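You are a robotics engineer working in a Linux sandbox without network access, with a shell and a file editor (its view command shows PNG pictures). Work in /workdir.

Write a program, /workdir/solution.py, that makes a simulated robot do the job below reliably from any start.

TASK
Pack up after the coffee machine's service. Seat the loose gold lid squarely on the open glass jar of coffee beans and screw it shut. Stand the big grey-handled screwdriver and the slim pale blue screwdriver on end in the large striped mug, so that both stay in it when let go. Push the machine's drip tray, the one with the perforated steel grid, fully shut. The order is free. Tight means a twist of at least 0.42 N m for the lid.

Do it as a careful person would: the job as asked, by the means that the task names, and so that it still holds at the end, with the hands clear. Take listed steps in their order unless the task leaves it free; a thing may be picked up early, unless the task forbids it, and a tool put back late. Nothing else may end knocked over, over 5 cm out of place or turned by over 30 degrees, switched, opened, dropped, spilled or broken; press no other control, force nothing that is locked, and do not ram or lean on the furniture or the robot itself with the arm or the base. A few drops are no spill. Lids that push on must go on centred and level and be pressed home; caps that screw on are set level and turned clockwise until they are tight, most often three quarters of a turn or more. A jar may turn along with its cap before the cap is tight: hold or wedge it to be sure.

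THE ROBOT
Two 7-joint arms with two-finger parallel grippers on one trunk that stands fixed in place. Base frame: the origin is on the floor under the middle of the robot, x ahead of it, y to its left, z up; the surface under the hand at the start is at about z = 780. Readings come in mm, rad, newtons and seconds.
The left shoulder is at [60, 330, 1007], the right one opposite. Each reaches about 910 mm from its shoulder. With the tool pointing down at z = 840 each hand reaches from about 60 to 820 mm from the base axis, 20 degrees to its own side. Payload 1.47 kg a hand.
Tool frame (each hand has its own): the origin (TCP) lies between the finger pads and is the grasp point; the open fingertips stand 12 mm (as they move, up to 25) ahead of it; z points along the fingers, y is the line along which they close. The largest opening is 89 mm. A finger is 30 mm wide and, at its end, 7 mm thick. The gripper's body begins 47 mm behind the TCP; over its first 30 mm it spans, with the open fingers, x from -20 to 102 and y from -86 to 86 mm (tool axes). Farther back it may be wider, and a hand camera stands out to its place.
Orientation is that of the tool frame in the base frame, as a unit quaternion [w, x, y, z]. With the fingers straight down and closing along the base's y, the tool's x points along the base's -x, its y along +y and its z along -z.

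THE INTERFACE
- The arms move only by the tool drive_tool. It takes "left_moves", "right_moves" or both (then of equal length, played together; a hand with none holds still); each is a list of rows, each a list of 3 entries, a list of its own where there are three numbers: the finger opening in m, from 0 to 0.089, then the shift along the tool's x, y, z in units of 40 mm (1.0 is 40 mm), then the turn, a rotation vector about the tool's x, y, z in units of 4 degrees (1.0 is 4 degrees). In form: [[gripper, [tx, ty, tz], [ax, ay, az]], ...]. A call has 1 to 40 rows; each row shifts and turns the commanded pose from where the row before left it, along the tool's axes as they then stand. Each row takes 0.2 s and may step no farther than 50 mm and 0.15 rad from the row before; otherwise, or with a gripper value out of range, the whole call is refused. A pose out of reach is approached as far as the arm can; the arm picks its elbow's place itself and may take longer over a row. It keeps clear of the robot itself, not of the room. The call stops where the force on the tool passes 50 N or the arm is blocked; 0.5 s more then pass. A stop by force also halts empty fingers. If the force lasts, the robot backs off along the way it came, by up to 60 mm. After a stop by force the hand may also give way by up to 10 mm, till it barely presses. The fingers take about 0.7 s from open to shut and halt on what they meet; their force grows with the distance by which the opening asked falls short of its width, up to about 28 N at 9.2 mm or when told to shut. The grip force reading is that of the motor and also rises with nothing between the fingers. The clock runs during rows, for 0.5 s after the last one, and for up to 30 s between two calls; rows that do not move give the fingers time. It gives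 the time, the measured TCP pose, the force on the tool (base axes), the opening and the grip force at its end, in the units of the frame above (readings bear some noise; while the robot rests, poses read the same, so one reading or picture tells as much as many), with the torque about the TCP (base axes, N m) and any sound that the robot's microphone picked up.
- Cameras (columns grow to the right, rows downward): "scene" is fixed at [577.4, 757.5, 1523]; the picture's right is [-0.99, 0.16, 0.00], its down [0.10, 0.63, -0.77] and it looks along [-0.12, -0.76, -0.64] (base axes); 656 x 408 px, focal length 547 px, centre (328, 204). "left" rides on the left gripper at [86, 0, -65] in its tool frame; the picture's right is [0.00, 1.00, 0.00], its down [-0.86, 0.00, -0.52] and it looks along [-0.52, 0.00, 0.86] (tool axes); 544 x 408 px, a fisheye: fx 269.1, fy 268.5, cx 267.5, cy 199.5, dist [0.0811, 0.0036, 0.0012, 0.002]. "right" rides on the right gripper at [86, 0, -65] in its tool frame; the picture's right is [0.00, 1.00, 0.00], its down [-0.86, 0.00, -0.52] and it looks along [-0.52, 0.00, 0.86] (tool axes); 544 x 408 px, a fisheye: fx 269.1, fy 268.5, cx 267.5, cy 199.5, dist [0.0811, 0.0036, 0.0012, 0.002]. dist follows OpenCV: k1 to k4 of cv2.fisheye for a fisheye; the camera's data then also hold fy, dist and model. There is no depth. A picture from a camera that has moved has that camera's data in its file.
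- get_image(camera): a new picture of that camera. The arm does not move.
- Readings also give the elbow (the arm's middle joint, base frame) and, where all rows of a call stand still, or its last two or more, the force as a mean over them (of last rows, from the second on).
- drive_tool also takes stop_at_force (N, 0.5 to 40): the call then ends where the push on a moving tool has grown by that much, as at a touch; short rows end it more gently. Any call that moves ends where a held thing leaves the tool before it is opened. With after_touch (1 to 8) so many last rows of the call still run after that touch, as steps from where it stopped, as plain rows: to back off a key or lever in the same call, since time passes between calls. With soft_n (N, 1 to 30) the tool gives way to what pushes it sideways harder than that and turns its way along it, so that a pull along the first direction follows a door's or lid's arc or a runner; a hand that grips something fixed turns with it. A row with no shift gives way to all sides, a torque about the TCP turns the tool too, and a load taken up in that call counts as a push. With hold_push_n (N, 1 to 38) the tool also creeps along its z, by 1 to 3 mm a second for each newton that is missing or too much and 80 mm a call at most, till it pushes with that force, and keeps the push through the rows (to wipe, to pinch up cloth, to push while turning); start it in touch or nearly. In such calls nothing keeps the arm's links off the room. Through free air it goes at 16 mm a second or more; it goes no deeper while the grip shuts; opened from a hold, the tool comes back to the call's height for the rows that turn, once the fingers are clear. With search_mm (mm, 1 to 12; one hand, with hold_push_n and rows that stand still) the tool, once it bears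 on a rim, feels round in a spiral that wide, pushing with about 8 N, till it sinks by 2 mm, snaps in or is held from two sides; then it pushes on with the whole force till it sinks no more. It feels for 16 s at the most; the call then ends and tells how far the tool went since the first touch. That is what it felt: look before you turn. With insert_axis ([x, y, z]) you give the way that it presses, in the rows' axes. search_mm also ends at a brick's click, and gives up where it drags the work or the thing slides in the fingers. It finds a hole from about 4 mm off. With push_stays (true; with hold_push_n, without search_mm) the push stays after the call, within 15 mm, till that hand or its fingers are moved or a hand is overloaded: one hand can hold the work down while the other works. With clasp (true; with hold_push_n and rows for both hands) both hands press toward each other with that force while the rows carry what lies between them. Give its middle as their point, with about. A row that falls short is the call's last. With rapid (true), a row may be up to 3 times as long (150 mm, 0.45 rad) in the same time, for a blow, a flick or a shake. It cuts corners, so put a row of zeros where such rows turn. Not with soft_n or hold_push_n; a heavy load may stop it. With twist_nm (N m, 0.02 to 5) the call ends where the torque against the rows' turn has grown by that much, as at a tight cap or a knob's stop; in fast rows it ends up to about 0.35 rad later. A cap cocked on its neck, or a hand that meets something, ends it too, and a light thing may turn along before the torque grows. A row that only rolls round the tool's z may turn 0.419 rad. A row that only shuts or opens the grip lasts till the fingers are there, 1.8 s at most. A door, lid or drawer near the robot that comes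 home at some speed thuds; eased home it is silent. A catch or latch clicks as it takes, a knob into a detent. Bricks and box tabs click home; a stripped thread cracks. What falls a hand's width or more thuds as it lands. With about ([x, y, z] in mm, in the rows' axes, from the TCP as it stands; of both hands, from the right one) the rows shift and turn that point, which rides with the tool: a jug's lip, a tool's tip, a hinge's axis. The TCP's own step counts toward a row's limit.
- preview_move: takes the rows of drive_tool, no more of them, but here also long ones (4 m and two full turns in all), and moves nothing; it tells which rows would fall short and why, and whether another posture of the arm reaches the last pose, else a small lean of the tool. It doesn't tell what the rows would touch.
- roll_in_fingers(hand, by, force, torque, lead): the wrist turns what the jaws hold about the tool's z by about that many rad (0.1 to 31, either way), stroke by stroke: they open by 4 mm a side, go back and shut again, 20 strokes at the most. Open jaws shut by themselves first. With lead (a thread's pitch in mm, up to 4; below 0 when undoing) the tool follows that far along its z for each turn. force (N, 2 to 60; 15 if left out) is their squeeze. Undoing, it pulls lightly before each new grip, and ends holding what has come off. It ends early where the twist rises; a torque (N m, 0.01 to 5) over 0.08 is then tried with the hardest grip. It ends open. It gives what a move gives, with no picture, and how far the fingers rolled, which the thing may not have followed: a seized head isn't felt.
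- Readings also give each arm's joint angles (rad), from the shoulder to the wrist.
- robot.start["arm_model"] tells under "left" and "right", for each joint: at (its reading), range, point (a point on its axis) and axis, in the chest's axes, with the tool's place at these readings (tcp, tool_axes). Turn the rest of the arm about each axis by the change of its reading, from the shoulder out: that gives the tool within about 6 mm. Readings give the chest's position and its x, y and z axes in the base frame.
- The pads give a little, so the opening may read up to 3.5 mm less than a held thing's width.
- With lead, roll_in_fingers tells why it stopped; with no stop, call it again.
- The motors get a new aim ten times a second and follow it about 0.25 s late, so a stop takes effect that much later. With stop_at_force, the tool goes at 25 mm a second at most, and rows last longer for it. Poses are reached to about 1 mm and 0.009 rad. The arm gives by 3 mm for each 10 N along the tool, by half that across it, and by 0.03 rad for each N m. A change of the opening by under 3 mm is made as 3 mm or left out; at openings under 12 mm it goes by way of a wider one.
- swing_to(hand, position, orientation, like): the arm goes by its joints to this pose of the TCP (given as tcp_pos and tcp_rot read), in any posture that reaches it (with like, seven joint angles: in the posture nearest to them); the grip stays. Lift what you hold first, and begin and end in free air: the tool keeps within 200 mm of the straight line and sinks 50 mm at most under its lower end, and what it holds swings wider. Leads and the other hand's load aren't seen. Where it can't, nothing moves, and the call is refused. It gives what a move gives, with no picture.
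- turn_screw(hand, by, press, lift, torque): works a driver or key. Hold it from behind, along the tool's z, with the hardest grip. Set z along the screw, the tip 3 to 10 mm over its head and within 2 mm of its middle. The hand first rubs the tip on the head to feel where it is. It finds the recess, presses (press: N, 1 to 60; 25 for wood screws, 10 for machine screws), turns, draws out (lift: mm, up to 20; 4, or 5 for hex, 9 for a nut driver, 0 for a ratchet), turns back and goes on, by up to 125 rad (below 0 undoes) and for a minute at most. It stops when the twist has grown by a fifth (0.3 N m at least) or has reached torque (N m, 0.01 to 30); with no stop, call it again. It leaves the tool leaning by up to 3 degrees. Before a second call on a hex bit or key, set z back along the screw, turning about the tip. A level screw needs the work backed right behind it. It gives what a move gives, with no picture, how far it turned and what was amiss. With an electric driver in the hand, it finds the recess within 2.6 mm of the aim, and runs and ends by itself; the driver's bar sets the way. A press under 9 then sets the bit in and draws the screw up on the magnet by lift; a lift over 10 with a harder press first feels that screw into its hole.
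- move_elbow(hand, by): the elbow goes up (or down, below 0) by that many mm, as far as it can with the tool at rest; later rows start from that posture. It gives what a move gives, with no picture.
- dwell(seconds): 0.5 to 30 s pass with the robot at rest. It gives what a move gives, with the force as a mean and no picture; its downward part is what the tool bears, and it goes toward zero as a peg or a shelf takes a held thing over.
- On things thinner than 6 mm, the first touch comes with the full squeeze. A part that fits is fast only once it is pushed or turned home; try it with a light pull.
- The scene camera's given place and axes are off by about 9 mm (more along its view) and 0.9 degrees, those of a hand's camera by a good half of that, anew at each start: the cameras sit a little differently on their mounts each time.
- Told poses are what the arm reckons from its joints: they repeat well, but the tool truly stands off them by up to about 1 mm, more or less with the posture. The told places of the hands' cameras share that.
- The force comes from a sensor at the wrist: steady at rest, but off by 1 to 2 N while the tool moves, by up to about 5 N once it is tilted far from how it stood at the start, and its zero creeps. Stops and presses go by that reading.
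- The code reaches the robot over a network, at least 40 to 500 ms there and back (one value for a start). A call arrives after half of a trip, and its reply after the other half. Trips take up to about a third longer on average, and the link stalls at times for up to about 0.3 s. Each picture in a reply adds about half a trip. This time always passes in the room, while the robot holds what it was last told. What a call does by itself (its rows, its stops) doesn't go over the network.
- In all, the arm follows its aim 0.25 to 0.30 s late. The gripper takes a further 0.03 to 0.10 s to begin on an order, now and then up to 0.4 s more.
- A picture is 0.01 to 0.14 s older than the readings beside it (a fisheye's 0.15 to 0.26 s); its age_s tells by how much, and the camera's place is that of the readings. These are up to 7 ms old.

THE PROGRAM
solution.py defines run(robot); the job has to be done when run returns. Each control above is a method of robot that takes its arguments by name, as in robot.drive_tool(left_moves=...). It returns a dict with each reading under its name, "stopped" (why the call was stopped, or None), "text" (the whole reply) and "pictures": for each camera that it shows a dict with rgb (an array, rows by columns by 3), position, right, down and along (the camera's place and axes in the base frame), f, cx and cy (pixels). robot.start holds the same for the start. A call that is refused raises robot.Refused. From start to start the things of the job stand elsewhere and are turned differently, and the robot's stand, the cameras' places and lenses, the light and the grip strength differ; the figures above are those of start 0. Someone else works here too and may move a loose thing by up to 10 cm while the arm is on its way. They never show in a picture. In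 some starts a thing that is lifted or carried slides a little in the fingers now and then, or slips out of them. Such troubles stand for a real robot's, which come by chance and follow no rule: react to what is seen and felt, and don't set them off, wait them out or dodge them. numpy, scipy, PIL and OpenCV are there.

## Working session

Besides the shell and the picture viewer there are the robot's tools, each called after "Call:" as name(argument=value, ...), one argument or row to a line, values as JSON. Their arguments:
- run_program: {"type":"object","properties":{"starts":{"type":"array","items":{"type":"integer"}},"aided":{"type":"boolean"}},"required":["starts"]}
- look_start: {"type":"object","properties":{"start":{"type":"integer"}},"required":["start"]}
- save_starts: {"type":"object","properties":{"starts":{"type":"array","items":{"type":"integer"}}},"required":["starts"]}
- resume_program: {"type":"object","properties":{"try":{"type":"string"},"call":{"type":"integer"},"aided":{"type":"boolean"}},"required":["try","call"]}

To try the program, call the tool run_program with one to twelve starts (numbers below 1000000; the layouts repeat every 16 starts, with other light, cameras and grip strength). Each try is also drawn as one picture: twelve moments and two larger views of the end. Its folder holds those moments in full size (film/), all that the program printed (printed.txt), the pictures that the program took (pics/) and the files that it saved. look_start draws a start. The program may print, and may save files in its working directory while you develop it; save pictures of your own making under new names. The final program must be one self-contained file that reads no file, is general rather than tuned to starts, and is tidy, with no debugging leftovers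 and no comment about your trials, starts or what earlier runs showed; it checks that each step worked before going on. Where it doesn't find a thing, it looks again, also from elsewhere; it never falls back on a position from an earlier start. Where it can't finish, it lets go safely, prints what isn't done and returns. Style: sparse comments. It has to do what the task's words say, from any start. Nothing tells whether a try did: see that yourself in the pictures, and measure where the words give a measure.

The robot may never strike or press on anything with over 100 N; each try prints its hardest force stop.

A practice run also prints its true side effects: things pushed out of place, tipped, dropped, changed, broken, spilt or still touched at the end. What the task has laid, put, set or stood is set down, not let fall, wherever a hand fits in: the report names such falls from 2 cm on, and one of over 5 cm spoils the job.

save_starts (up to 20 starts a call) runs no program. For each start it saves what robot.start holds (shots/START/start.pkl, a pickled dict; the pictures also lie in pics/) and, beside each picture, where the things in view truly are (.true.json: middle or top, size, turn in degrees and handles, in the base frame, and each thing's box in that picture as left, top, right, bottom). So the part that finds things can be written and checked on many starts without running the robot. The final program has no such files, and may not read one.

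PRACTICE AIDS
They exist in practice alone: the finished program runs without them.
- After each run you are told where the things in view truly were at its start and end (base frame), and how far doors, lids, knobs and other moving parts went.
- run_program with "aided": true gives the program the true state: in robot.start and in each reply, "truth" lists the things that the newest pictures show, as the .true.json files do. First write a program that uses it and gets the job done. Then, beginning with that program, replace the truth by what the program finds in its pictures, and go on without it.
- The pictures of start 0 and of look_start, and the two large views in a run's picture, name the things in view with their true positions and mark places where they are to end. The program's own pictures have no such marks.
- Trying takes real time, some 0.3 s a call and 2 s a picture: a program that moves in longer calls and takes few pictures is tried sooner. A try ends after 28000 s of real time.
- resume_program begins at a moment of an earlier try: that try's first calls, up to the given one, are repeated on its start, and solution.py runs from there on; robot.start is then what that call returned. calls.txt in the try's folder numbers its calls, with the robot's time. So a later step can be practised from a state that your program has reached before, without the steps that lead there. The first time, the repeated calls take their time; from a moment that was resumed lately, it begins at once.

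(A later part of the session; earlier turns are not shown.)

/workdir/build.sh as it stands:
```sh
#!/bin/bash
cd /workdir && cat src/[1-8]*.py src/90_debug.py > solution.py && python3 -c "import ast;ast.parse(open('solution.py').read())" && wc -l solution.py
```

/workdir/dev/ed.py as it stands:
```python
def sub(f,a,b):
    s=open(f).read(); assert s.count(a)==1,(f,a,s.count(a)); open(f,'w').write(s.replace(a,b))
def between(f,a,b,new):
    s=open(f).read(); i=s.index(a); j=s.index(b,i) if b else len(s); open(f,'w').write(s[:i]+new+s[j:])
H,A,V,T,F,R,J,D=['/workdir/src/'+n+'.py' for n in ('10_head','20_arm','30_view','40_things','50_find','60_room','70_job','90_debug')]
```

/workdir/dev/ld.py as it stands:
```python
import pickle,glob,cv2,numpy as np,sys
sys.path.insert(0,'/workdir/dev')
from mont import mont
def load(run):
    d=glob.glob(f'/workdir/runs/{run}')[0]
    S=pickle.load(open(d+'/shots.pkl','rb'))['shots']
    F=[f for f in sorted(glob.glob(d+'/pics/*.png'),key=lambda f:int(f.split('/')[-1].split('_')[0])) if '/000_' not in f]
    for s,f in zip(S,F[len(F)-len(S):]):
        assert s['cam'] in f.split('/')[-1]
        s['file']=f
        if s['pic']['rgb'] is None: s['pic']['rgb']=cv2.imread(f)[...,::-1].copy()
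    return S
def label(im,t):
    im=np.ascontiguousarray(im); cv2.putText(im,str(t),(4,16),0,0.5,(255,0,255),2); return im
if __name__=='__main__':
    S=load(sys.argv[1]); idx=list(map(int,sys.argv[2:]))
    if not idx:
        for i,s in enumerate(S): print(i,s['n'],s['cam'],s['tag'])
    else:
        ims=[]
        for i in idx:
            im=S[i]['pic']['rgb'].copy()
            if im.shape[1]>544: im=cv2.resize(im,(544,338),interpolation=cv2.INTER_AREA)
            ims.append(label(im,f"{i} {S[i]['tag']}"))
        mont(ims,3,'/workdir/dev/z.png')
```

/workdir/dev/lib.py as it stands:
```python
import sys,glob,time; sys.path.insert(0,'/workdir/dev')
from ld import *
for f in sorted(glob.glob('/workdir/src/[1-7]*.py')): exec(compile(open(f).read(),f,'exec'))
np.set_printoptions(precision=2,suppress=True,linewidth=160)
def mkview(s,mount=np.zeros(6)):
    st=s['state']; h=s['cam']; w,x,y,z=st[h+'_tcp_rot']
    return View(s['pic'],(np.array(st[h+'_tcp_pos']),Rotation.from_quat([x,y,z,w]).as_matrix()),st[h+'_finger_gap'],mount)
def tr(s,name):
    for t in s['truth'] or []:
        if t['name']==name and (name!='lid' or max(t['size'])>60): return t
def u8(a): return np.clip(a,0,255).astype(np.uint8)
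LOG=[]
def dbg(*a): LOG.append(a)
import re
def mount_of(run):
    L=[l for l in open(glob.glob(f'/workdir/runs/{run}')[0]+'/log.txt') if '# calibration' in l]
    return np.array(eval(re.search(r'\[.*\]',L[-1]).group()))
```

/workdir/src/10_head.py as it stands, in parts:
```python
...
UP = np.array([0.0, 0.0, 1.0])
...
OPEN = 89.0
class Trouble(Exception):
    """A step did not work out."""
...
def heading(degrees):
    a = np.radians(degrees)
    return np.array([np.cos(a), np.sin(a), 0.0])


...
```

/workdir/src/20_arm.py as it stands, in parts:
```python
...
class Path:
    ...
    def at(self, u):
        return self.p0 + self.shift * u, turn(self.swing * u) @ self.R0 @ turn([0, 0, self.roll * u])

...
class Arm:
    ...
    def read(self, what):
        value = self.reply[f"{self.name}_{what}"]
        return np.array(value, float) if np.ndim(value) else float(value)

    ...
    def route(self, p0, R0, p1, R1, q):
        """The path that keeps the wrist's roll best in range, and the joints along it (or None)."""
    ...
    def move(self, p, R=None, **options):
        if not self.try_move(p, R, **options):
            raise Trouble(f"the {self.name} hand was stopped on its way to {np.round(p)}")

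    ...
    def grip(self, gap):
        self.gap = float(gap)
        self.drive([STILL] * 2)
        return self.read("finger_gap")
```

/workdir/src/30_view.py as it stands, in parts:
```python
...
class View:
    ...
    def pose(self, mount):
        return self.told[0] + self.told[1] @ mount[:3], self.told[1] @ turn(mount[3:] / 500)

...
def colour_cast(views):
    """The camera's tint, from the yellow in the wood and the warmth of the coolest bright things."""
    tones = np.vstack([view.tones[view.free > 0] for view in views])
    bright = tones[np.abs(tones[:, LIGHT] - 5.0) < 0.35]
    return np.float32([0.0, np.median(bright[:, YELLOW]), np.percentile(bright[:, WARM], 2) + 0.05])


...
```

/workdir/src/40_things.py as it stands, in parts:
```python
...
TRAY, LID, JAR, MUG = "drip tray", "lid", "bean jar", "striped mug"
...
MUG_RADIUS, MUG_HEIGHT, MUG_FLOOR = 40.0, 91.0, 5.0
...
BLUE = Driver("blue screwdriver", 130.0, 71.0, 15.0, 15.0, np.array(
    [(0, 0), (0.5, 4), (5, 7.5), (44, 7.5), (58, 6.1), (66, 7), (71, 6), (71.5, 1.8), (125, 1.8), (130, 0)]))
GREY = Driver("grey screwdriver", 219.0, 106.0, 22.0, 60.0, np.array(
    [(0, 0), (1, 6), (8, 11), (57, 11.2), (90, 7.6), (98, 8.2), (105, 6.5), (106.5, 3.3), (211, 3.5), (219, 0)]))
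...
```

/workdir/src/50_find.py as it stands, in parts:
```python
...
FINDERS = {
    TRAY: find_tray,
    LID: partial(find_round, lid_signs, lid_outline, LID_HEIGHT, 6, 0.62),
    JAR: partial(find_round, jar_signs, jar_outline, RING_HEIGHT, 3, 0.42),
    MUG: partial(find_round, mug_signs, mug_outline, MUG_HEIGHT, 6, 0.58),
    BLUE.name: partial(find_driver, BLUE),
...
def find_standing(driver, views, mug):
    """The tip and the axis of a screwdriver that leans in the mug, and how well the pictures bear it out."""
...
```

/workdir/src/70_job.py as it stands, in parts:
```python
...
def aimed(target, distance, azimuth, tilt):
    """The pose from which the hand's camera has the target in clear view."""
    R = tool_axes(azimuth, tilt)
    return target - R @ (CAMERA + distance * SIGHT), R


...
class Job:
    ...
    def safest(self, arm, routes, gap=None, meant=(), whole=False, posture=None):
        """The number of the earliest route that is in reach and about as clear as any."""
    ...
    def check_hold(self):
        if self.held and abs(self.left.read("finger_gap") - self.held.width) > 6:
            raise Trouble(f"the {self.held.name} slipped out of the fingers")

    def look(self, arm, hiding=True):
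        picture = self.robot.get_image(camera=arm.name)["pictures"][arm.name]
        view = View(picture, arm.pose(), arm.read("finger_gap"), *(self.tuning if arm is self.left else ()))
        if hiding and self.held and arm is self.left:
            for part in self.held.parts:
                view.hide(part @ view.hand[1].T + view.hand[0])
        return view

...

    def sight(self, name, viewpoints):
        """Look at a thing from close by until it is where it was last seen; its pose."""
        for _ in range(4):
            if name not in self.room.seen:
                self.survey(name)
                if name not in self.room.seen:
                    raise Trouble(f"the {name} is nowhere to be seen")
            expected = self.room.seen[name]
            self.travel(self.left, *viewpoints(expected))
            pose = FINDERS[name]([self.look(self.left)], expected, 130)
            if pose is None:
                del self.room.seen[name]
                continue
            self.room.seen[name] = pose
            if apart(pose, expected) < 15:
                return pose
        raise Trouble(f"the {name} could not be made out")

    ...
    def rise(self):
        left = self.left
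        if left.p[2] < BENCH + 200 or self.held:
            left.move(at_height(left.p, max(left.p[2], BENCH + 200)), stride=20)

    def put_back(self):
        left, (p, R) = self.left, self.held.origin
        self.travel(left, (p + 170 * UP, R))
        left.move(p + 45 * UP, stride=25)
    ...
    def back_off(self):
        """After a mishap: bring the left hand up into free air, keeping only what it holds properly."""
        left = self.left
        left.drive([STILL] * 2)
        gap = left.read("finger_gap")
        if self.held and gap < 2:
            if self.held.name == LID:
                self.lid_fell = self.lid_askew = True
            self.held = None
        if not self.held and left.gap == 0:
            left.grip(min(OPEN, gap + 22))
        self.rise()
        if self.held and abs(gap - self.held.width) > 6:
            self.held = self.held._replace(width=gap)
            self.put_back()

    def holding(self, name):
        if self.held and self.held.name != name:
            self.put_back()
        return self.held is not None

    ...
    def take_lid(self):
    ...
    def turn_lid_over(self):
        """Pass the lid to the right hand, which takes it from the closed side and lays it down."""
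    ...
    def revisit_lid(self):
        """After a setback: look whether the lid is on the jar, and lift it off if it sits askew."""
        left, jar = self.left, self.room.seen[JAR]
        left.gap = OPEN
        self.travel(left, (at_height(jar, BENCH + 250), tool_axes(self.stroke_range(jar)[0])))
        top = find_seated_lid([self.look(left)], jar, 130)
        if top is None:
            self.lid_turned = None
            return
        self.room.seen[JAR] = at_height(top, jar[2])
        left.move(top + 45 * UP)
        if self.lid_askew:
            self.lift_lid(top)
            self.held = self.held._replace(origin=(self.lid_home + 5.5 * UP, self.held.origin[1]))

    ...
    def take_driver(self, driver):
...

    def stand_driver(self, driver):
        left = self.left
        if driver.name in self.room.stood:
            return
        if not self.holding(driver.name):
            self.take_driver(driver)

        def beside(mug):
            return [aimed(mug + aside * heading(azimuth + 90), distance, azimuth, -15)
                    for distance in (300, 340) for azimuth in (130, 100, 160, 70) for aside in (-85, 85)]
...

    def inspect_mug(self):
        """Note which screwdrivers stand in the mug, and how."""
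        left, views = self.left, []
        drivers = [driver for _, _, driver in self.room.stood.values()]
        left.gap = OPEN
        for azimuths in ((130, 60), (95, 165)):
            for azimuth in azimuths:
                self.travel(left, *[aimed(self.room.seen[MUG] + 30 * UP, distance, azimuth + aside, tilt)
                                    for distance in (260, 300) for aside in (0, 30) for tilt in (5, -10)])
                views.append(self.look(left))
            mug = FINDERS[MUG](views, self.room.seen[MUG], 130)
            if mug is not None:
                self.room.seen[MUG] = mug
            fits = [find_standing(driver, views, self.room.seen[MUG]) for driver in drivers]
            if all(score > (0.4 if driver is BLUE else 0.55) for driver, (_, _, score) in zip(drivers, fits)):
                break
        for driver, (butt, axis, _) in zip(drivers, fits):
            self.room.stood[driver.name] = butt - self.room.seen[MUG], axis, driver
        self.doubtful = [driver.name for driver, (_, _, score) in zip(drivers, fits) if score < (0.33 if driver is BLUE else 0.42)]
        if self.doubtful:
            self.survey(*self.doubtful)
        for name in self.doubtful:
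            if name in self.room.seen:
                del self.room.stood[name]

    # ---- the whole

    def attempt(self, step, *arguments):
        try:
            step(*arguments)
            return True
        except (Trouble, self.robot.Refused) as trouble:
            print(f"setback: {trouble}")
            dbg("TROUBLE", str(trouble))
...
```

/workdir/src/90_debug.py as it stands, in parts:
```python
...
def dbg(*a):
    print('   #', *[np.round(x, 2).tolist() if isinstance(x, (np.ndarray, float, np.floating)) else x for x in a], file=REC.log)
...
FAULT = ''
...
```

```bash
cd /workdir && grep -v "survey" runs/020_start414/log.txt | sed -n '/take_driver/,$p' | cut -c1-150 | head -64
```

```text
84 148.3 take_driver/sight/travel l [614.0, 82.1, 957.2] F [1.9, 0.4, -0.5] T [-0.05, 0.22, -0.01] gap 36.4 0.0 e 271 j7 1.004
85 pic 15 left stand_driver/take_driver/sight
   # blue screwdriver [622.42, 84.26, 787.5, 8.6] 0.76 [0.21, 0.49]
   # safest 0 22.28 {'handle': 15}
86 150.1 stand_driver/take_driver/travel l [632.8, 85.4, 930.9] F [1.8, 0.1, -0.5] T [-0.01, 0.21, 0.02] gap 36.4 0.0 e 261 j7 1.002
87 151.5 stand_driver/take_driver l [634.1, 85.9, 880.3] F [2.1, 0.3, -0.2] T [-0.02, 0.27, 0.0] gap 36.4 0.1 e 248 j7 1.098
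88 pic 16 left stand_driver/take_driver/confirm
   # blue screwdriver [621.76, 83.9, 787.5, 8.72] 0.81 [0.07, 0.11]
89 153.2 stand_driver/take_driver/settle l [633.6, 85.7, 836.3] F [1.9, 0.3, -0.5] T [-0.03, 0.21, 0.0] gap 36.4 0.1 e 234 j7 1.18
90 156.0 stand_driver/take_driver/feel l [633.9, 85.4, 811.3] F [1.7, 0.1, 0.0] T [-0.01, 0.21, 0.01] gap 36.4 0.0 e 225 j7 1.227
91 157.2 stand_driver/take_driver/grip l [633.9, 85.4, 811.4] F [1.8, 0.1, 0.1] T [0.0, 0.23, 0.01] gap 16.0 28.1 e 225 j7 1.227
92 pic 17 left stand_driver/take_driver
   @ held blue screwdriver [35.2, -0.3, 48.5] at [688.0, 94.0, 787.0] -171.0 0
93 158.9 stand_driver/take_driver l [633.9, 84.9, 836.1] F [1.7, 0.2, -0.7] T [-0.01, 0.19, 0.01] gap 16.0 27.8 e 234 j7 1.18
94 161.5 stand_driver/take_driver/rise l [633.7, 86.2, 980.7] F [1.9, 0.2, -0.5] T [-0.02, 0.23, 0.0] gap 16.0 27.8 e 270 j7 0.937
95 pic 18 left stand_driver/take_driver
   @ held blue screwdriver [34.4, -0.6, 48.4] at [687.0, 95.0, 956.0] -171.0 0
96 166.3 stand_driver/sight/travel l [610.7, 72.7, 1064.9] F [0.0, -0.5, -0.5] T [0.07, -0.02, 0.01] gap 16.0 27.7 e 271 j7 2.581
97 pic 19 left stand_driver/sight
   @ held blue screwdriver [34.1, 0.6, 47.7] at [598.0, 89.0, 1010.0] -50.0 45
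   # round mug_signs [599.85, -46.68, 871.0] 0.82 [600.72, -49.41, 871.0] 0.64
   # safest 0 169.25 {'machine': 20, 'striped mug': 7, 'handle': 20}
98 168.7 stand_driver/travel l [600.5, -59.2, 1035.6] F [0.6, -0.6, -0.1] T [0.08, 0.07, 0.0] gap 16.0 28.2 e 263 j7 2.391
99 pic 20 left stand_driver
   @ held blue screwdriver [33.7, 0.9, 48.0] at [610.0, -65.0, 978.0] -61.0 76
100 172.6 stand_driver/lower_driver/feel l [601.1, -59.1, 980.1] F [0.5, -0.4, -0.2] T [0.05, 0.07, -0.02] gap 16.0 28.0 e 253 j7 2.203
101 177.0 stand_driver/lower_driver/feel l [587.7, -37.2, 919.0] F [0.4, -0.6, 0.0] T [0.09, 0.07, 0.0] gap 16.0 28.0 e 273 j7 1.143
102 179.6 stand_driver/lower_driver/feel l [588.3, -37.1, 905.7] F [0.6, -0.5, 0.5] T [0.1, 0.13, -0.01] gap 16.0 27.5 e 266 j7 0.953 stopped in row 1
   # floor -0.07
103 pic 21 left stand_driver
   @ held blue screwdriver [33.8, 0.7, 48.0] at [600.0, -47.0, 849.0] -60.0 80
   # stripes [0.54, -3.9, 0.0] 1.0
104 180.8 stand_driver/grip l [588.4, -37.2, 905.7] F [0.6, -0.4, 0.5] T [0.08, 0.11, -0.02] gap 34.7 0.0 e 266 j7 0.955
105 182.8 stand_driver l [562.5, -8.7, 937.4] F [0.3, -0.6, 0.5] T [0.11, 0.09, 0.02] gap 34.7 0.1 e 287 j7 1.162
106 184.2 stand_driver l [562.6, -8.0, 1007.0] F [0.4, -0.6, 0.3] T [0.09, 0.08, 0.0] gap 34.7 0.0 e 294 j7 1.817
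   # safest 3 18.4 {'machine': 19}
   # safest 0 0.4 {'machine': 19}
107 193.0 stand_driver/inspect_mug/travel l [556.8, -30.1, 1061.7] F [0.5, -0.1, 0.0] T [0.02, 0.07, 0.0] gap 88.4 0.0 e 287 j7 -2.004
108 194.9 stand_driver/inspect_mug/travel l [555.7, -32.6, 1068.9] F [0.3, 0.0, -0.2] T [0.0, 0.03, 0.0] gap 88.4 0.0 e 283 j7 -2.639
109 pic 22 left stand_driver/inspect_mug
   @ moved blue screwdriver [600.0, -47.0, 849.0] -> [604.0, -52.0, 838.0] -57.0 54
   # safest 3 18.0 {}
   # safest 3 22.94 {'machine': 18}
110 196.5 stand_driver/inspect_mug/travel l [556.2, -32.6, 1108.8] F [0.1, -0.1, -0.1] T [0.02, 0.02, 0.0] gap 88.4 0.1 e 274 j7 -2.655
111 205.1 stand_driver/inspect_mug/travel l [401.9, 257.0, 1071.8] F [-0.7, -0.3, 0.0] T [0.04, -0.11, 0.03] gap 88.4 0.0 e 243 j7 1.316
112 206.1 stand_driver/inspect_mug/travel l [399.7, 259.8, 1071.5] F [-0.6, -0.3, 0.0] T [0.04, -0.08, 0.01] gap 88.4 0.1 e 240 j7 1.365
113 209.1 stand_driver/inspect_mug/travel l [600.5, -1.7, 1068.3] F [-0.5, -0.2, 0.2] T [0.03, -0.07, 0.02] gap 88.4 0.0 e 291 j7 2.307
114 pic 23 left stand_driver/inspect_mug
   # round mug_signs [601.62, -50.31, 871.0] 0.75 [600.84, -50.49, 871.0] 0.59
   # standing blue screwdriver [-9.01, 24.97, 16.85, -19.77] 0.67 [608.58, -54.5, 840.72]
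115 213.9 take_driver/sight/travel l [726.0, 115.6, 959.9] F [1.7, -0.1, -0.2] T [0.02, 0.21, 0.0] gap 43.9 0.1 e 359 j7 0.958
116 pic 24 left stand_driver/take_driver/sight
   # grey screwdriver [686.48, 115.38, 791.0, 2.28] 0.77 [0.29, 0.33]
117 215.9 stand_driver/take_driver/travel l [743.3, 117.8, 930.8] F [1.8, 0.2, -0.1] T [-0.02, 0.23, -0.02] gap 43.9 0.1 e 354 j7 0.983
118 217.3 stand_driver/take_driver l [743.0, 117.2, 880.9] F [1.8, 0.3, -0.2] T [-0.04, 0.23, -0.02] gap 43.9 0.0 e 352 j7 1.056
119 pic 25 left stand_driver/take_driver/confirm
   # grey screwdriver [683.04, 113.92, 791.0, 361.8] 0.67 [0.0, 0.0]
120 219.2 stand_driver/take_driver/settle l [743.2, 116.2, 835.0] F [1.6, 0.4, -0.1] T [-0.06, 0.2, -0.03] gap 43.9 0.1 e 352 j7 1.129
121 222.0 stand_driver/take_driver/feel l [743.3, 116.0, 809.9] F [1.8, 0.1, -0.3] T [-0.01, 0.21, -0.01] gap 43.9 0.0 e 349 j7 1.164
122 223.4 stand_driver/take_driver/grip l [743.4, 116.0, 810.1] F [2.0, 0.1, -0.3] T [-0.02, 0.21, 0.0] gap 24.5 27.7 e 349 j7 1.164
123 pic 26 left stand_driver/take_driver
   @ held grey screwdriver [38.5, 0.0, 44.4] at [799.0, 118.0, 791.0] -178.0 0
124 225.1 stand_driver/take_driver l [743.2, 115.8, 835.9] F [1.8, -0.1, -1.3] T [0.02, 0.2, 0.0] gap 24.5 27.8 e 351 j7 1.124
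125 227.7 stand_driver/take_driver/rise l [744.1, 115.3, 980.0] F [1.7, 0.3, -1.0] T [-0.04, 0.21, -0.02] gap 24.5 28.2 e 351 j7 0.904
```

```bash
cd /workdir/dev && cat > t10.py <<'E'
from lib import *
import sys
for d in sorted(sum([glob.glob('/workdir/runs/'+g) for g in sys.argv[1:]],[])):
    run=d.split('/')[-1]
    S=load(run); m=mount_of(run)
    sv=[s for s in S if s['tag']=='survey'][:5]
    c=colour_cast([mkview(s,m) for s in sv])
    def mk(s):
        v=mkview(s,m); v.tones-=c; return v
    groups=[]
    for i,s in enumerate(S):
        if s['tag'].endswith('inspect_mug'):
            if not S[i-1]['tag'].endswith('inspect_mug'): groups.append([])
            groups[-1].append(s)
    W=[mk(s) for s in groups[0][:2]]; mug=FINDERS[MUG](W,tr(groups[0][0],MUG)['centre'],130)
    out=[find_standing(dr,W,mug)[2] for dr in (BLUE,GREY)]
    E=[mk(s) for s in sv[2:3]+sv[4:5]]
    out+=[find_standing(dr,E,mug)[2] for dr in (BLUE,GREY)]
    W=[mk(s) for s in groups[1][:2]]
    out+=[find_standing(dr,W,mug)[2] for dr in (BLUE,GREY)]
    print(run[4:],np.array(out),flush=True)
E
(python3 t10.py '020_*' > /tmp/a.txt 2>&1 &  python3 t10.py '019_*' > /tmp/b.txt 2>&1; wait); echo "blue only: blue, grey(false) | empty: blue, grey (false) | both"; cat /tmp/a.txt /tmp/b.txt
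```

```text
blue only: blue, grey(false) | empty: blue, grey (false) | both
start411 [0.68 0.35 0.21 0.38 0.71 0.66]
start412 [0.7  0.33 0.24 0.48 0.55 0.66]
start413 [0.7  0.39 0.31 0.53 0.83 0.68]
start414 [0.67 0.48 0.21 0.44 0.68 0.68]
start415 [0.67 0.39 0.27 0.41 0.79 0.65]
start416 [0.71 0.37 0.23 0.48 0.8  0.74]
start417 [0.64 0.48 0.26 0.51 0.67 0.64]
start418 [0.69 0.45 0.25 0.43 0.85 0.72]
start419 [0.66 0.39 0.17 0.38 0.79 0.68]
start420 [0.67 0.39 0.27 0.46 0.69 0.64]
start210 [0.67 0.42 0.21 0.33 0.78 0.66]
start300 [0.68 0.36 0.24 0.49 0.72 0.64]
start301 [0.76 0.48 0.3  0.56 0.83 0.7 ]
start302 [0.67 0.38 0.22 0.44 0.81 0.69]
start303 [0.7  0.41 0.25 0.43 0.76 0.68]
start304 [0.73 0.42 0.26 0.49 0.86 0.77]
start305 [0.62 0.46 0.34 0.53 0.71 0.62]
start306 [0.65 0.36 0.22 0.39 0.77 0.65]
```

```bash
cd /workdir/dev && python3 - <<'E'
from ed import *
sub(J,'''    def sight(self, name, viewpoints):
        """Look at a thing from close by until it is where it was last seen; its pose."""
        for _ in range(4):
            if name not in self.room.seen:
                self.survey(name)
                if name not in self.room.seen:
                    raise Trouble(f"the {name} is nowhere to be seen")
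            expected = self.room.seen[name]
''','''    def locate(self, name):
        """Where a thing was last seen, after a new survey if it was lost."""
        if name not in self.room.seen:
            self.survey(name)
        if name not in self.room.seen:
            raise Trouble(f"the {name} is nowhere to be seen")
        return self.room.seen[name]

    def sight(self, name, viewpoints):
        """Look at a thing from close by until it is where it was last seen; its pose."""
        for _ in range(4):
            expected = self.locate(name)
''')
sub(J,'''            if self.held.name == LID:
                self.lid_fell = self.lid_askew = True
            self.held = None
''','''            if self.held.name == LID:
                self.lid_fell = self.lid_askew = True
            self.room.seen.pop(self.held.name, None)
            self.held = None
''')
sub(J,'''        left, jar = self.left, self.room.seen[JAR]
        left.gap = OPEN
''','''        left, jar = self.left, self.locate(JAR)
        left.gap = OPEN
''')
sub(J,'''        left = self.left
        if driver.name in self.room.stood:
            return
        if not self.holding(driver.name):
            self.take_driver(driver)
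''','''        left = self.left
        if not self.holding(driver.name):
            self.trace_driver(driver)
            if driver.name in self.room.stood:
                return
            self.take_driver(driver)
''')
sub(J,'''    def stand_driver(self, driver):
''','''    def trace_driver(self, driver):
        """A screwdriver that was lost is on the bench, or else it may have fallen into the mug."""
        if driver.name not in self.room.seen and driver.name not in self.room.stood:
            self.survey(driver.name)
            if driver.name not in self.room.seen:
                self.room.stood[driver.name] = (driver.length - MUG_HEIGHT) * UP, -UP, driver
                self.inspect_mug()

    def stand_driver(self, driver):
''')
between(J,'    def inspect_mug(self):','    # ---- the whole','''    def inspect_mug(self):
        """Note how the screwdrivers stand in the mug; look on the bench for one that is not seen there."""
        left, room, views = self.left, self.room, []
        drivers = [driver for _, _, driver in room.stood.values()]
        left.gap = OPEN
        for azimuths, leeway in (((130, 60), 0.0), ((95, 165), 0.06)):
            for azimuth in azimuths:
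                self.travel(left, *[aimed(self.locate(MUG) + 30 * UP, distance, azimuth + aside, tilt)
                                    for distance in (260, 300) for aside in (0, 30) for tilt in (5, -10)])
                views.append(self.look(left))
            mug = FINDERS[MUG](views, room.seen[MUG], 130)
            if mug is not None:
                room.seen[MUG] = mug
            self.doubtful = []
            for driver in drivers:
                butt, axis, score = find_standing(driver, views, room.seen[MUG])
                room.stood[driver.name] = butt - room.seen[MUG], axis, driver
                if score + leeway < (0.48 if driver is BLUE else 0.59):
                    self.doubtful.append(driver.name)
            if not self.doubtful:
                return
        self.survey(*self.doubtful)
        for name in self.doubtful:
            if name in room.seen:
                del room.stood[name]

''')
s=open(D).read()
s=s[:s.index("FAULT = ")]+'''FAULT = 'drop'
if FAULT == 'flip':
    _fetch = Job.fetch_lid
    def fetch(s):
        if not hasattr(s, 'once'):
            s.once = 1; s.take_lid(); s.turn_lid_over(); s.lid_fell = True
        _fetch(s)
    Job.fetch_lid = fetch
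    Job.stand_driver = lambda s, d: None
if FAULT == 'drop':
    Job.close_jar = lambda s: None
    _travel = Job.travel
    def travel(s, arm, *goals):
        k = int(abs(s.robot.start['right_tcp_pos'][0]) * 10)
        who, when = (BLUE, GREY)[k % 2].name, (k // 2) % 4
        def drop():
            s.once = 1; print('DROP', who, when, np.round(arm.p)); dbg('DROP', who, when)
            arm.grip(s.held.width + 14); arm.grip(0); s.check_hold()
        if hasattr(s, 'once') or not s.held or s.held.name != who: return _travel(s, arm, *goals)
        s.trips = getattr(s, 'trips', 0) + 1
        if when == 0: drop()
        if when == 1:
            p, R = goals[s.safest(arm, [[g] for g in goals])]
            arm.move(*arm.route(arm.p, arm.R, p, R, arm.read('joint angles'))[0].at(0.5)); drop()
        _travel(s, arm, *goals)
        if when == s.trips + 1: drop()
    Job.travel = travel
if FAULT == 'shift':
    _survey = Job.survey
    def survey(s, *names):
        _survey(s, *names)
        if not hasattr(s, 'once'):
            s.once = 1; rng = np.random.default_rng(int(abs(s.robot.start['right_tcp_pos'][0]) * 10))
            for n in s.room.seen:
                s.room.seen[n] = s.room.seen[n].copy(); s.room.seen[n][:3] += 95 * heading(rng.uniform(0, 360))
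                if len(s.room.seen[n]) > 3: s.room.seen[n][3] += rng.uniform(-25, 25)
    Job.survey = survey
'''
open(D,'w').write(s)
E
cd .. && ./build.sh && python3 - <<'E'
import pickle,glob
for f in sorted(glob.glob('/workdir/shots/*/start.pkl'),key=lambda f:int(f.split('/')[-2])):
    s=pickle.load(open(f,'rb')); k=int(abs(s['right_tcp_pos'][0])*10)
    print(f.split('/')[-2],('blue','grey')[k%2],(k//2)%4,end=' | ')
E
```

```text
1571 solution.py
0 blue 1 | 1 blue 1 | 2 grey 0 | 3 blue 0 | 4 blue 1 | 5 grey 0 | 6 grey 3 | 7 blue 3 | 8 grey 1 | 9 blue 0 | 10 blue 3 | 11 grey 0 | 12 blue 1 | 13 grey 0 | 14 blue 1 | 15 grey 2 | 
```

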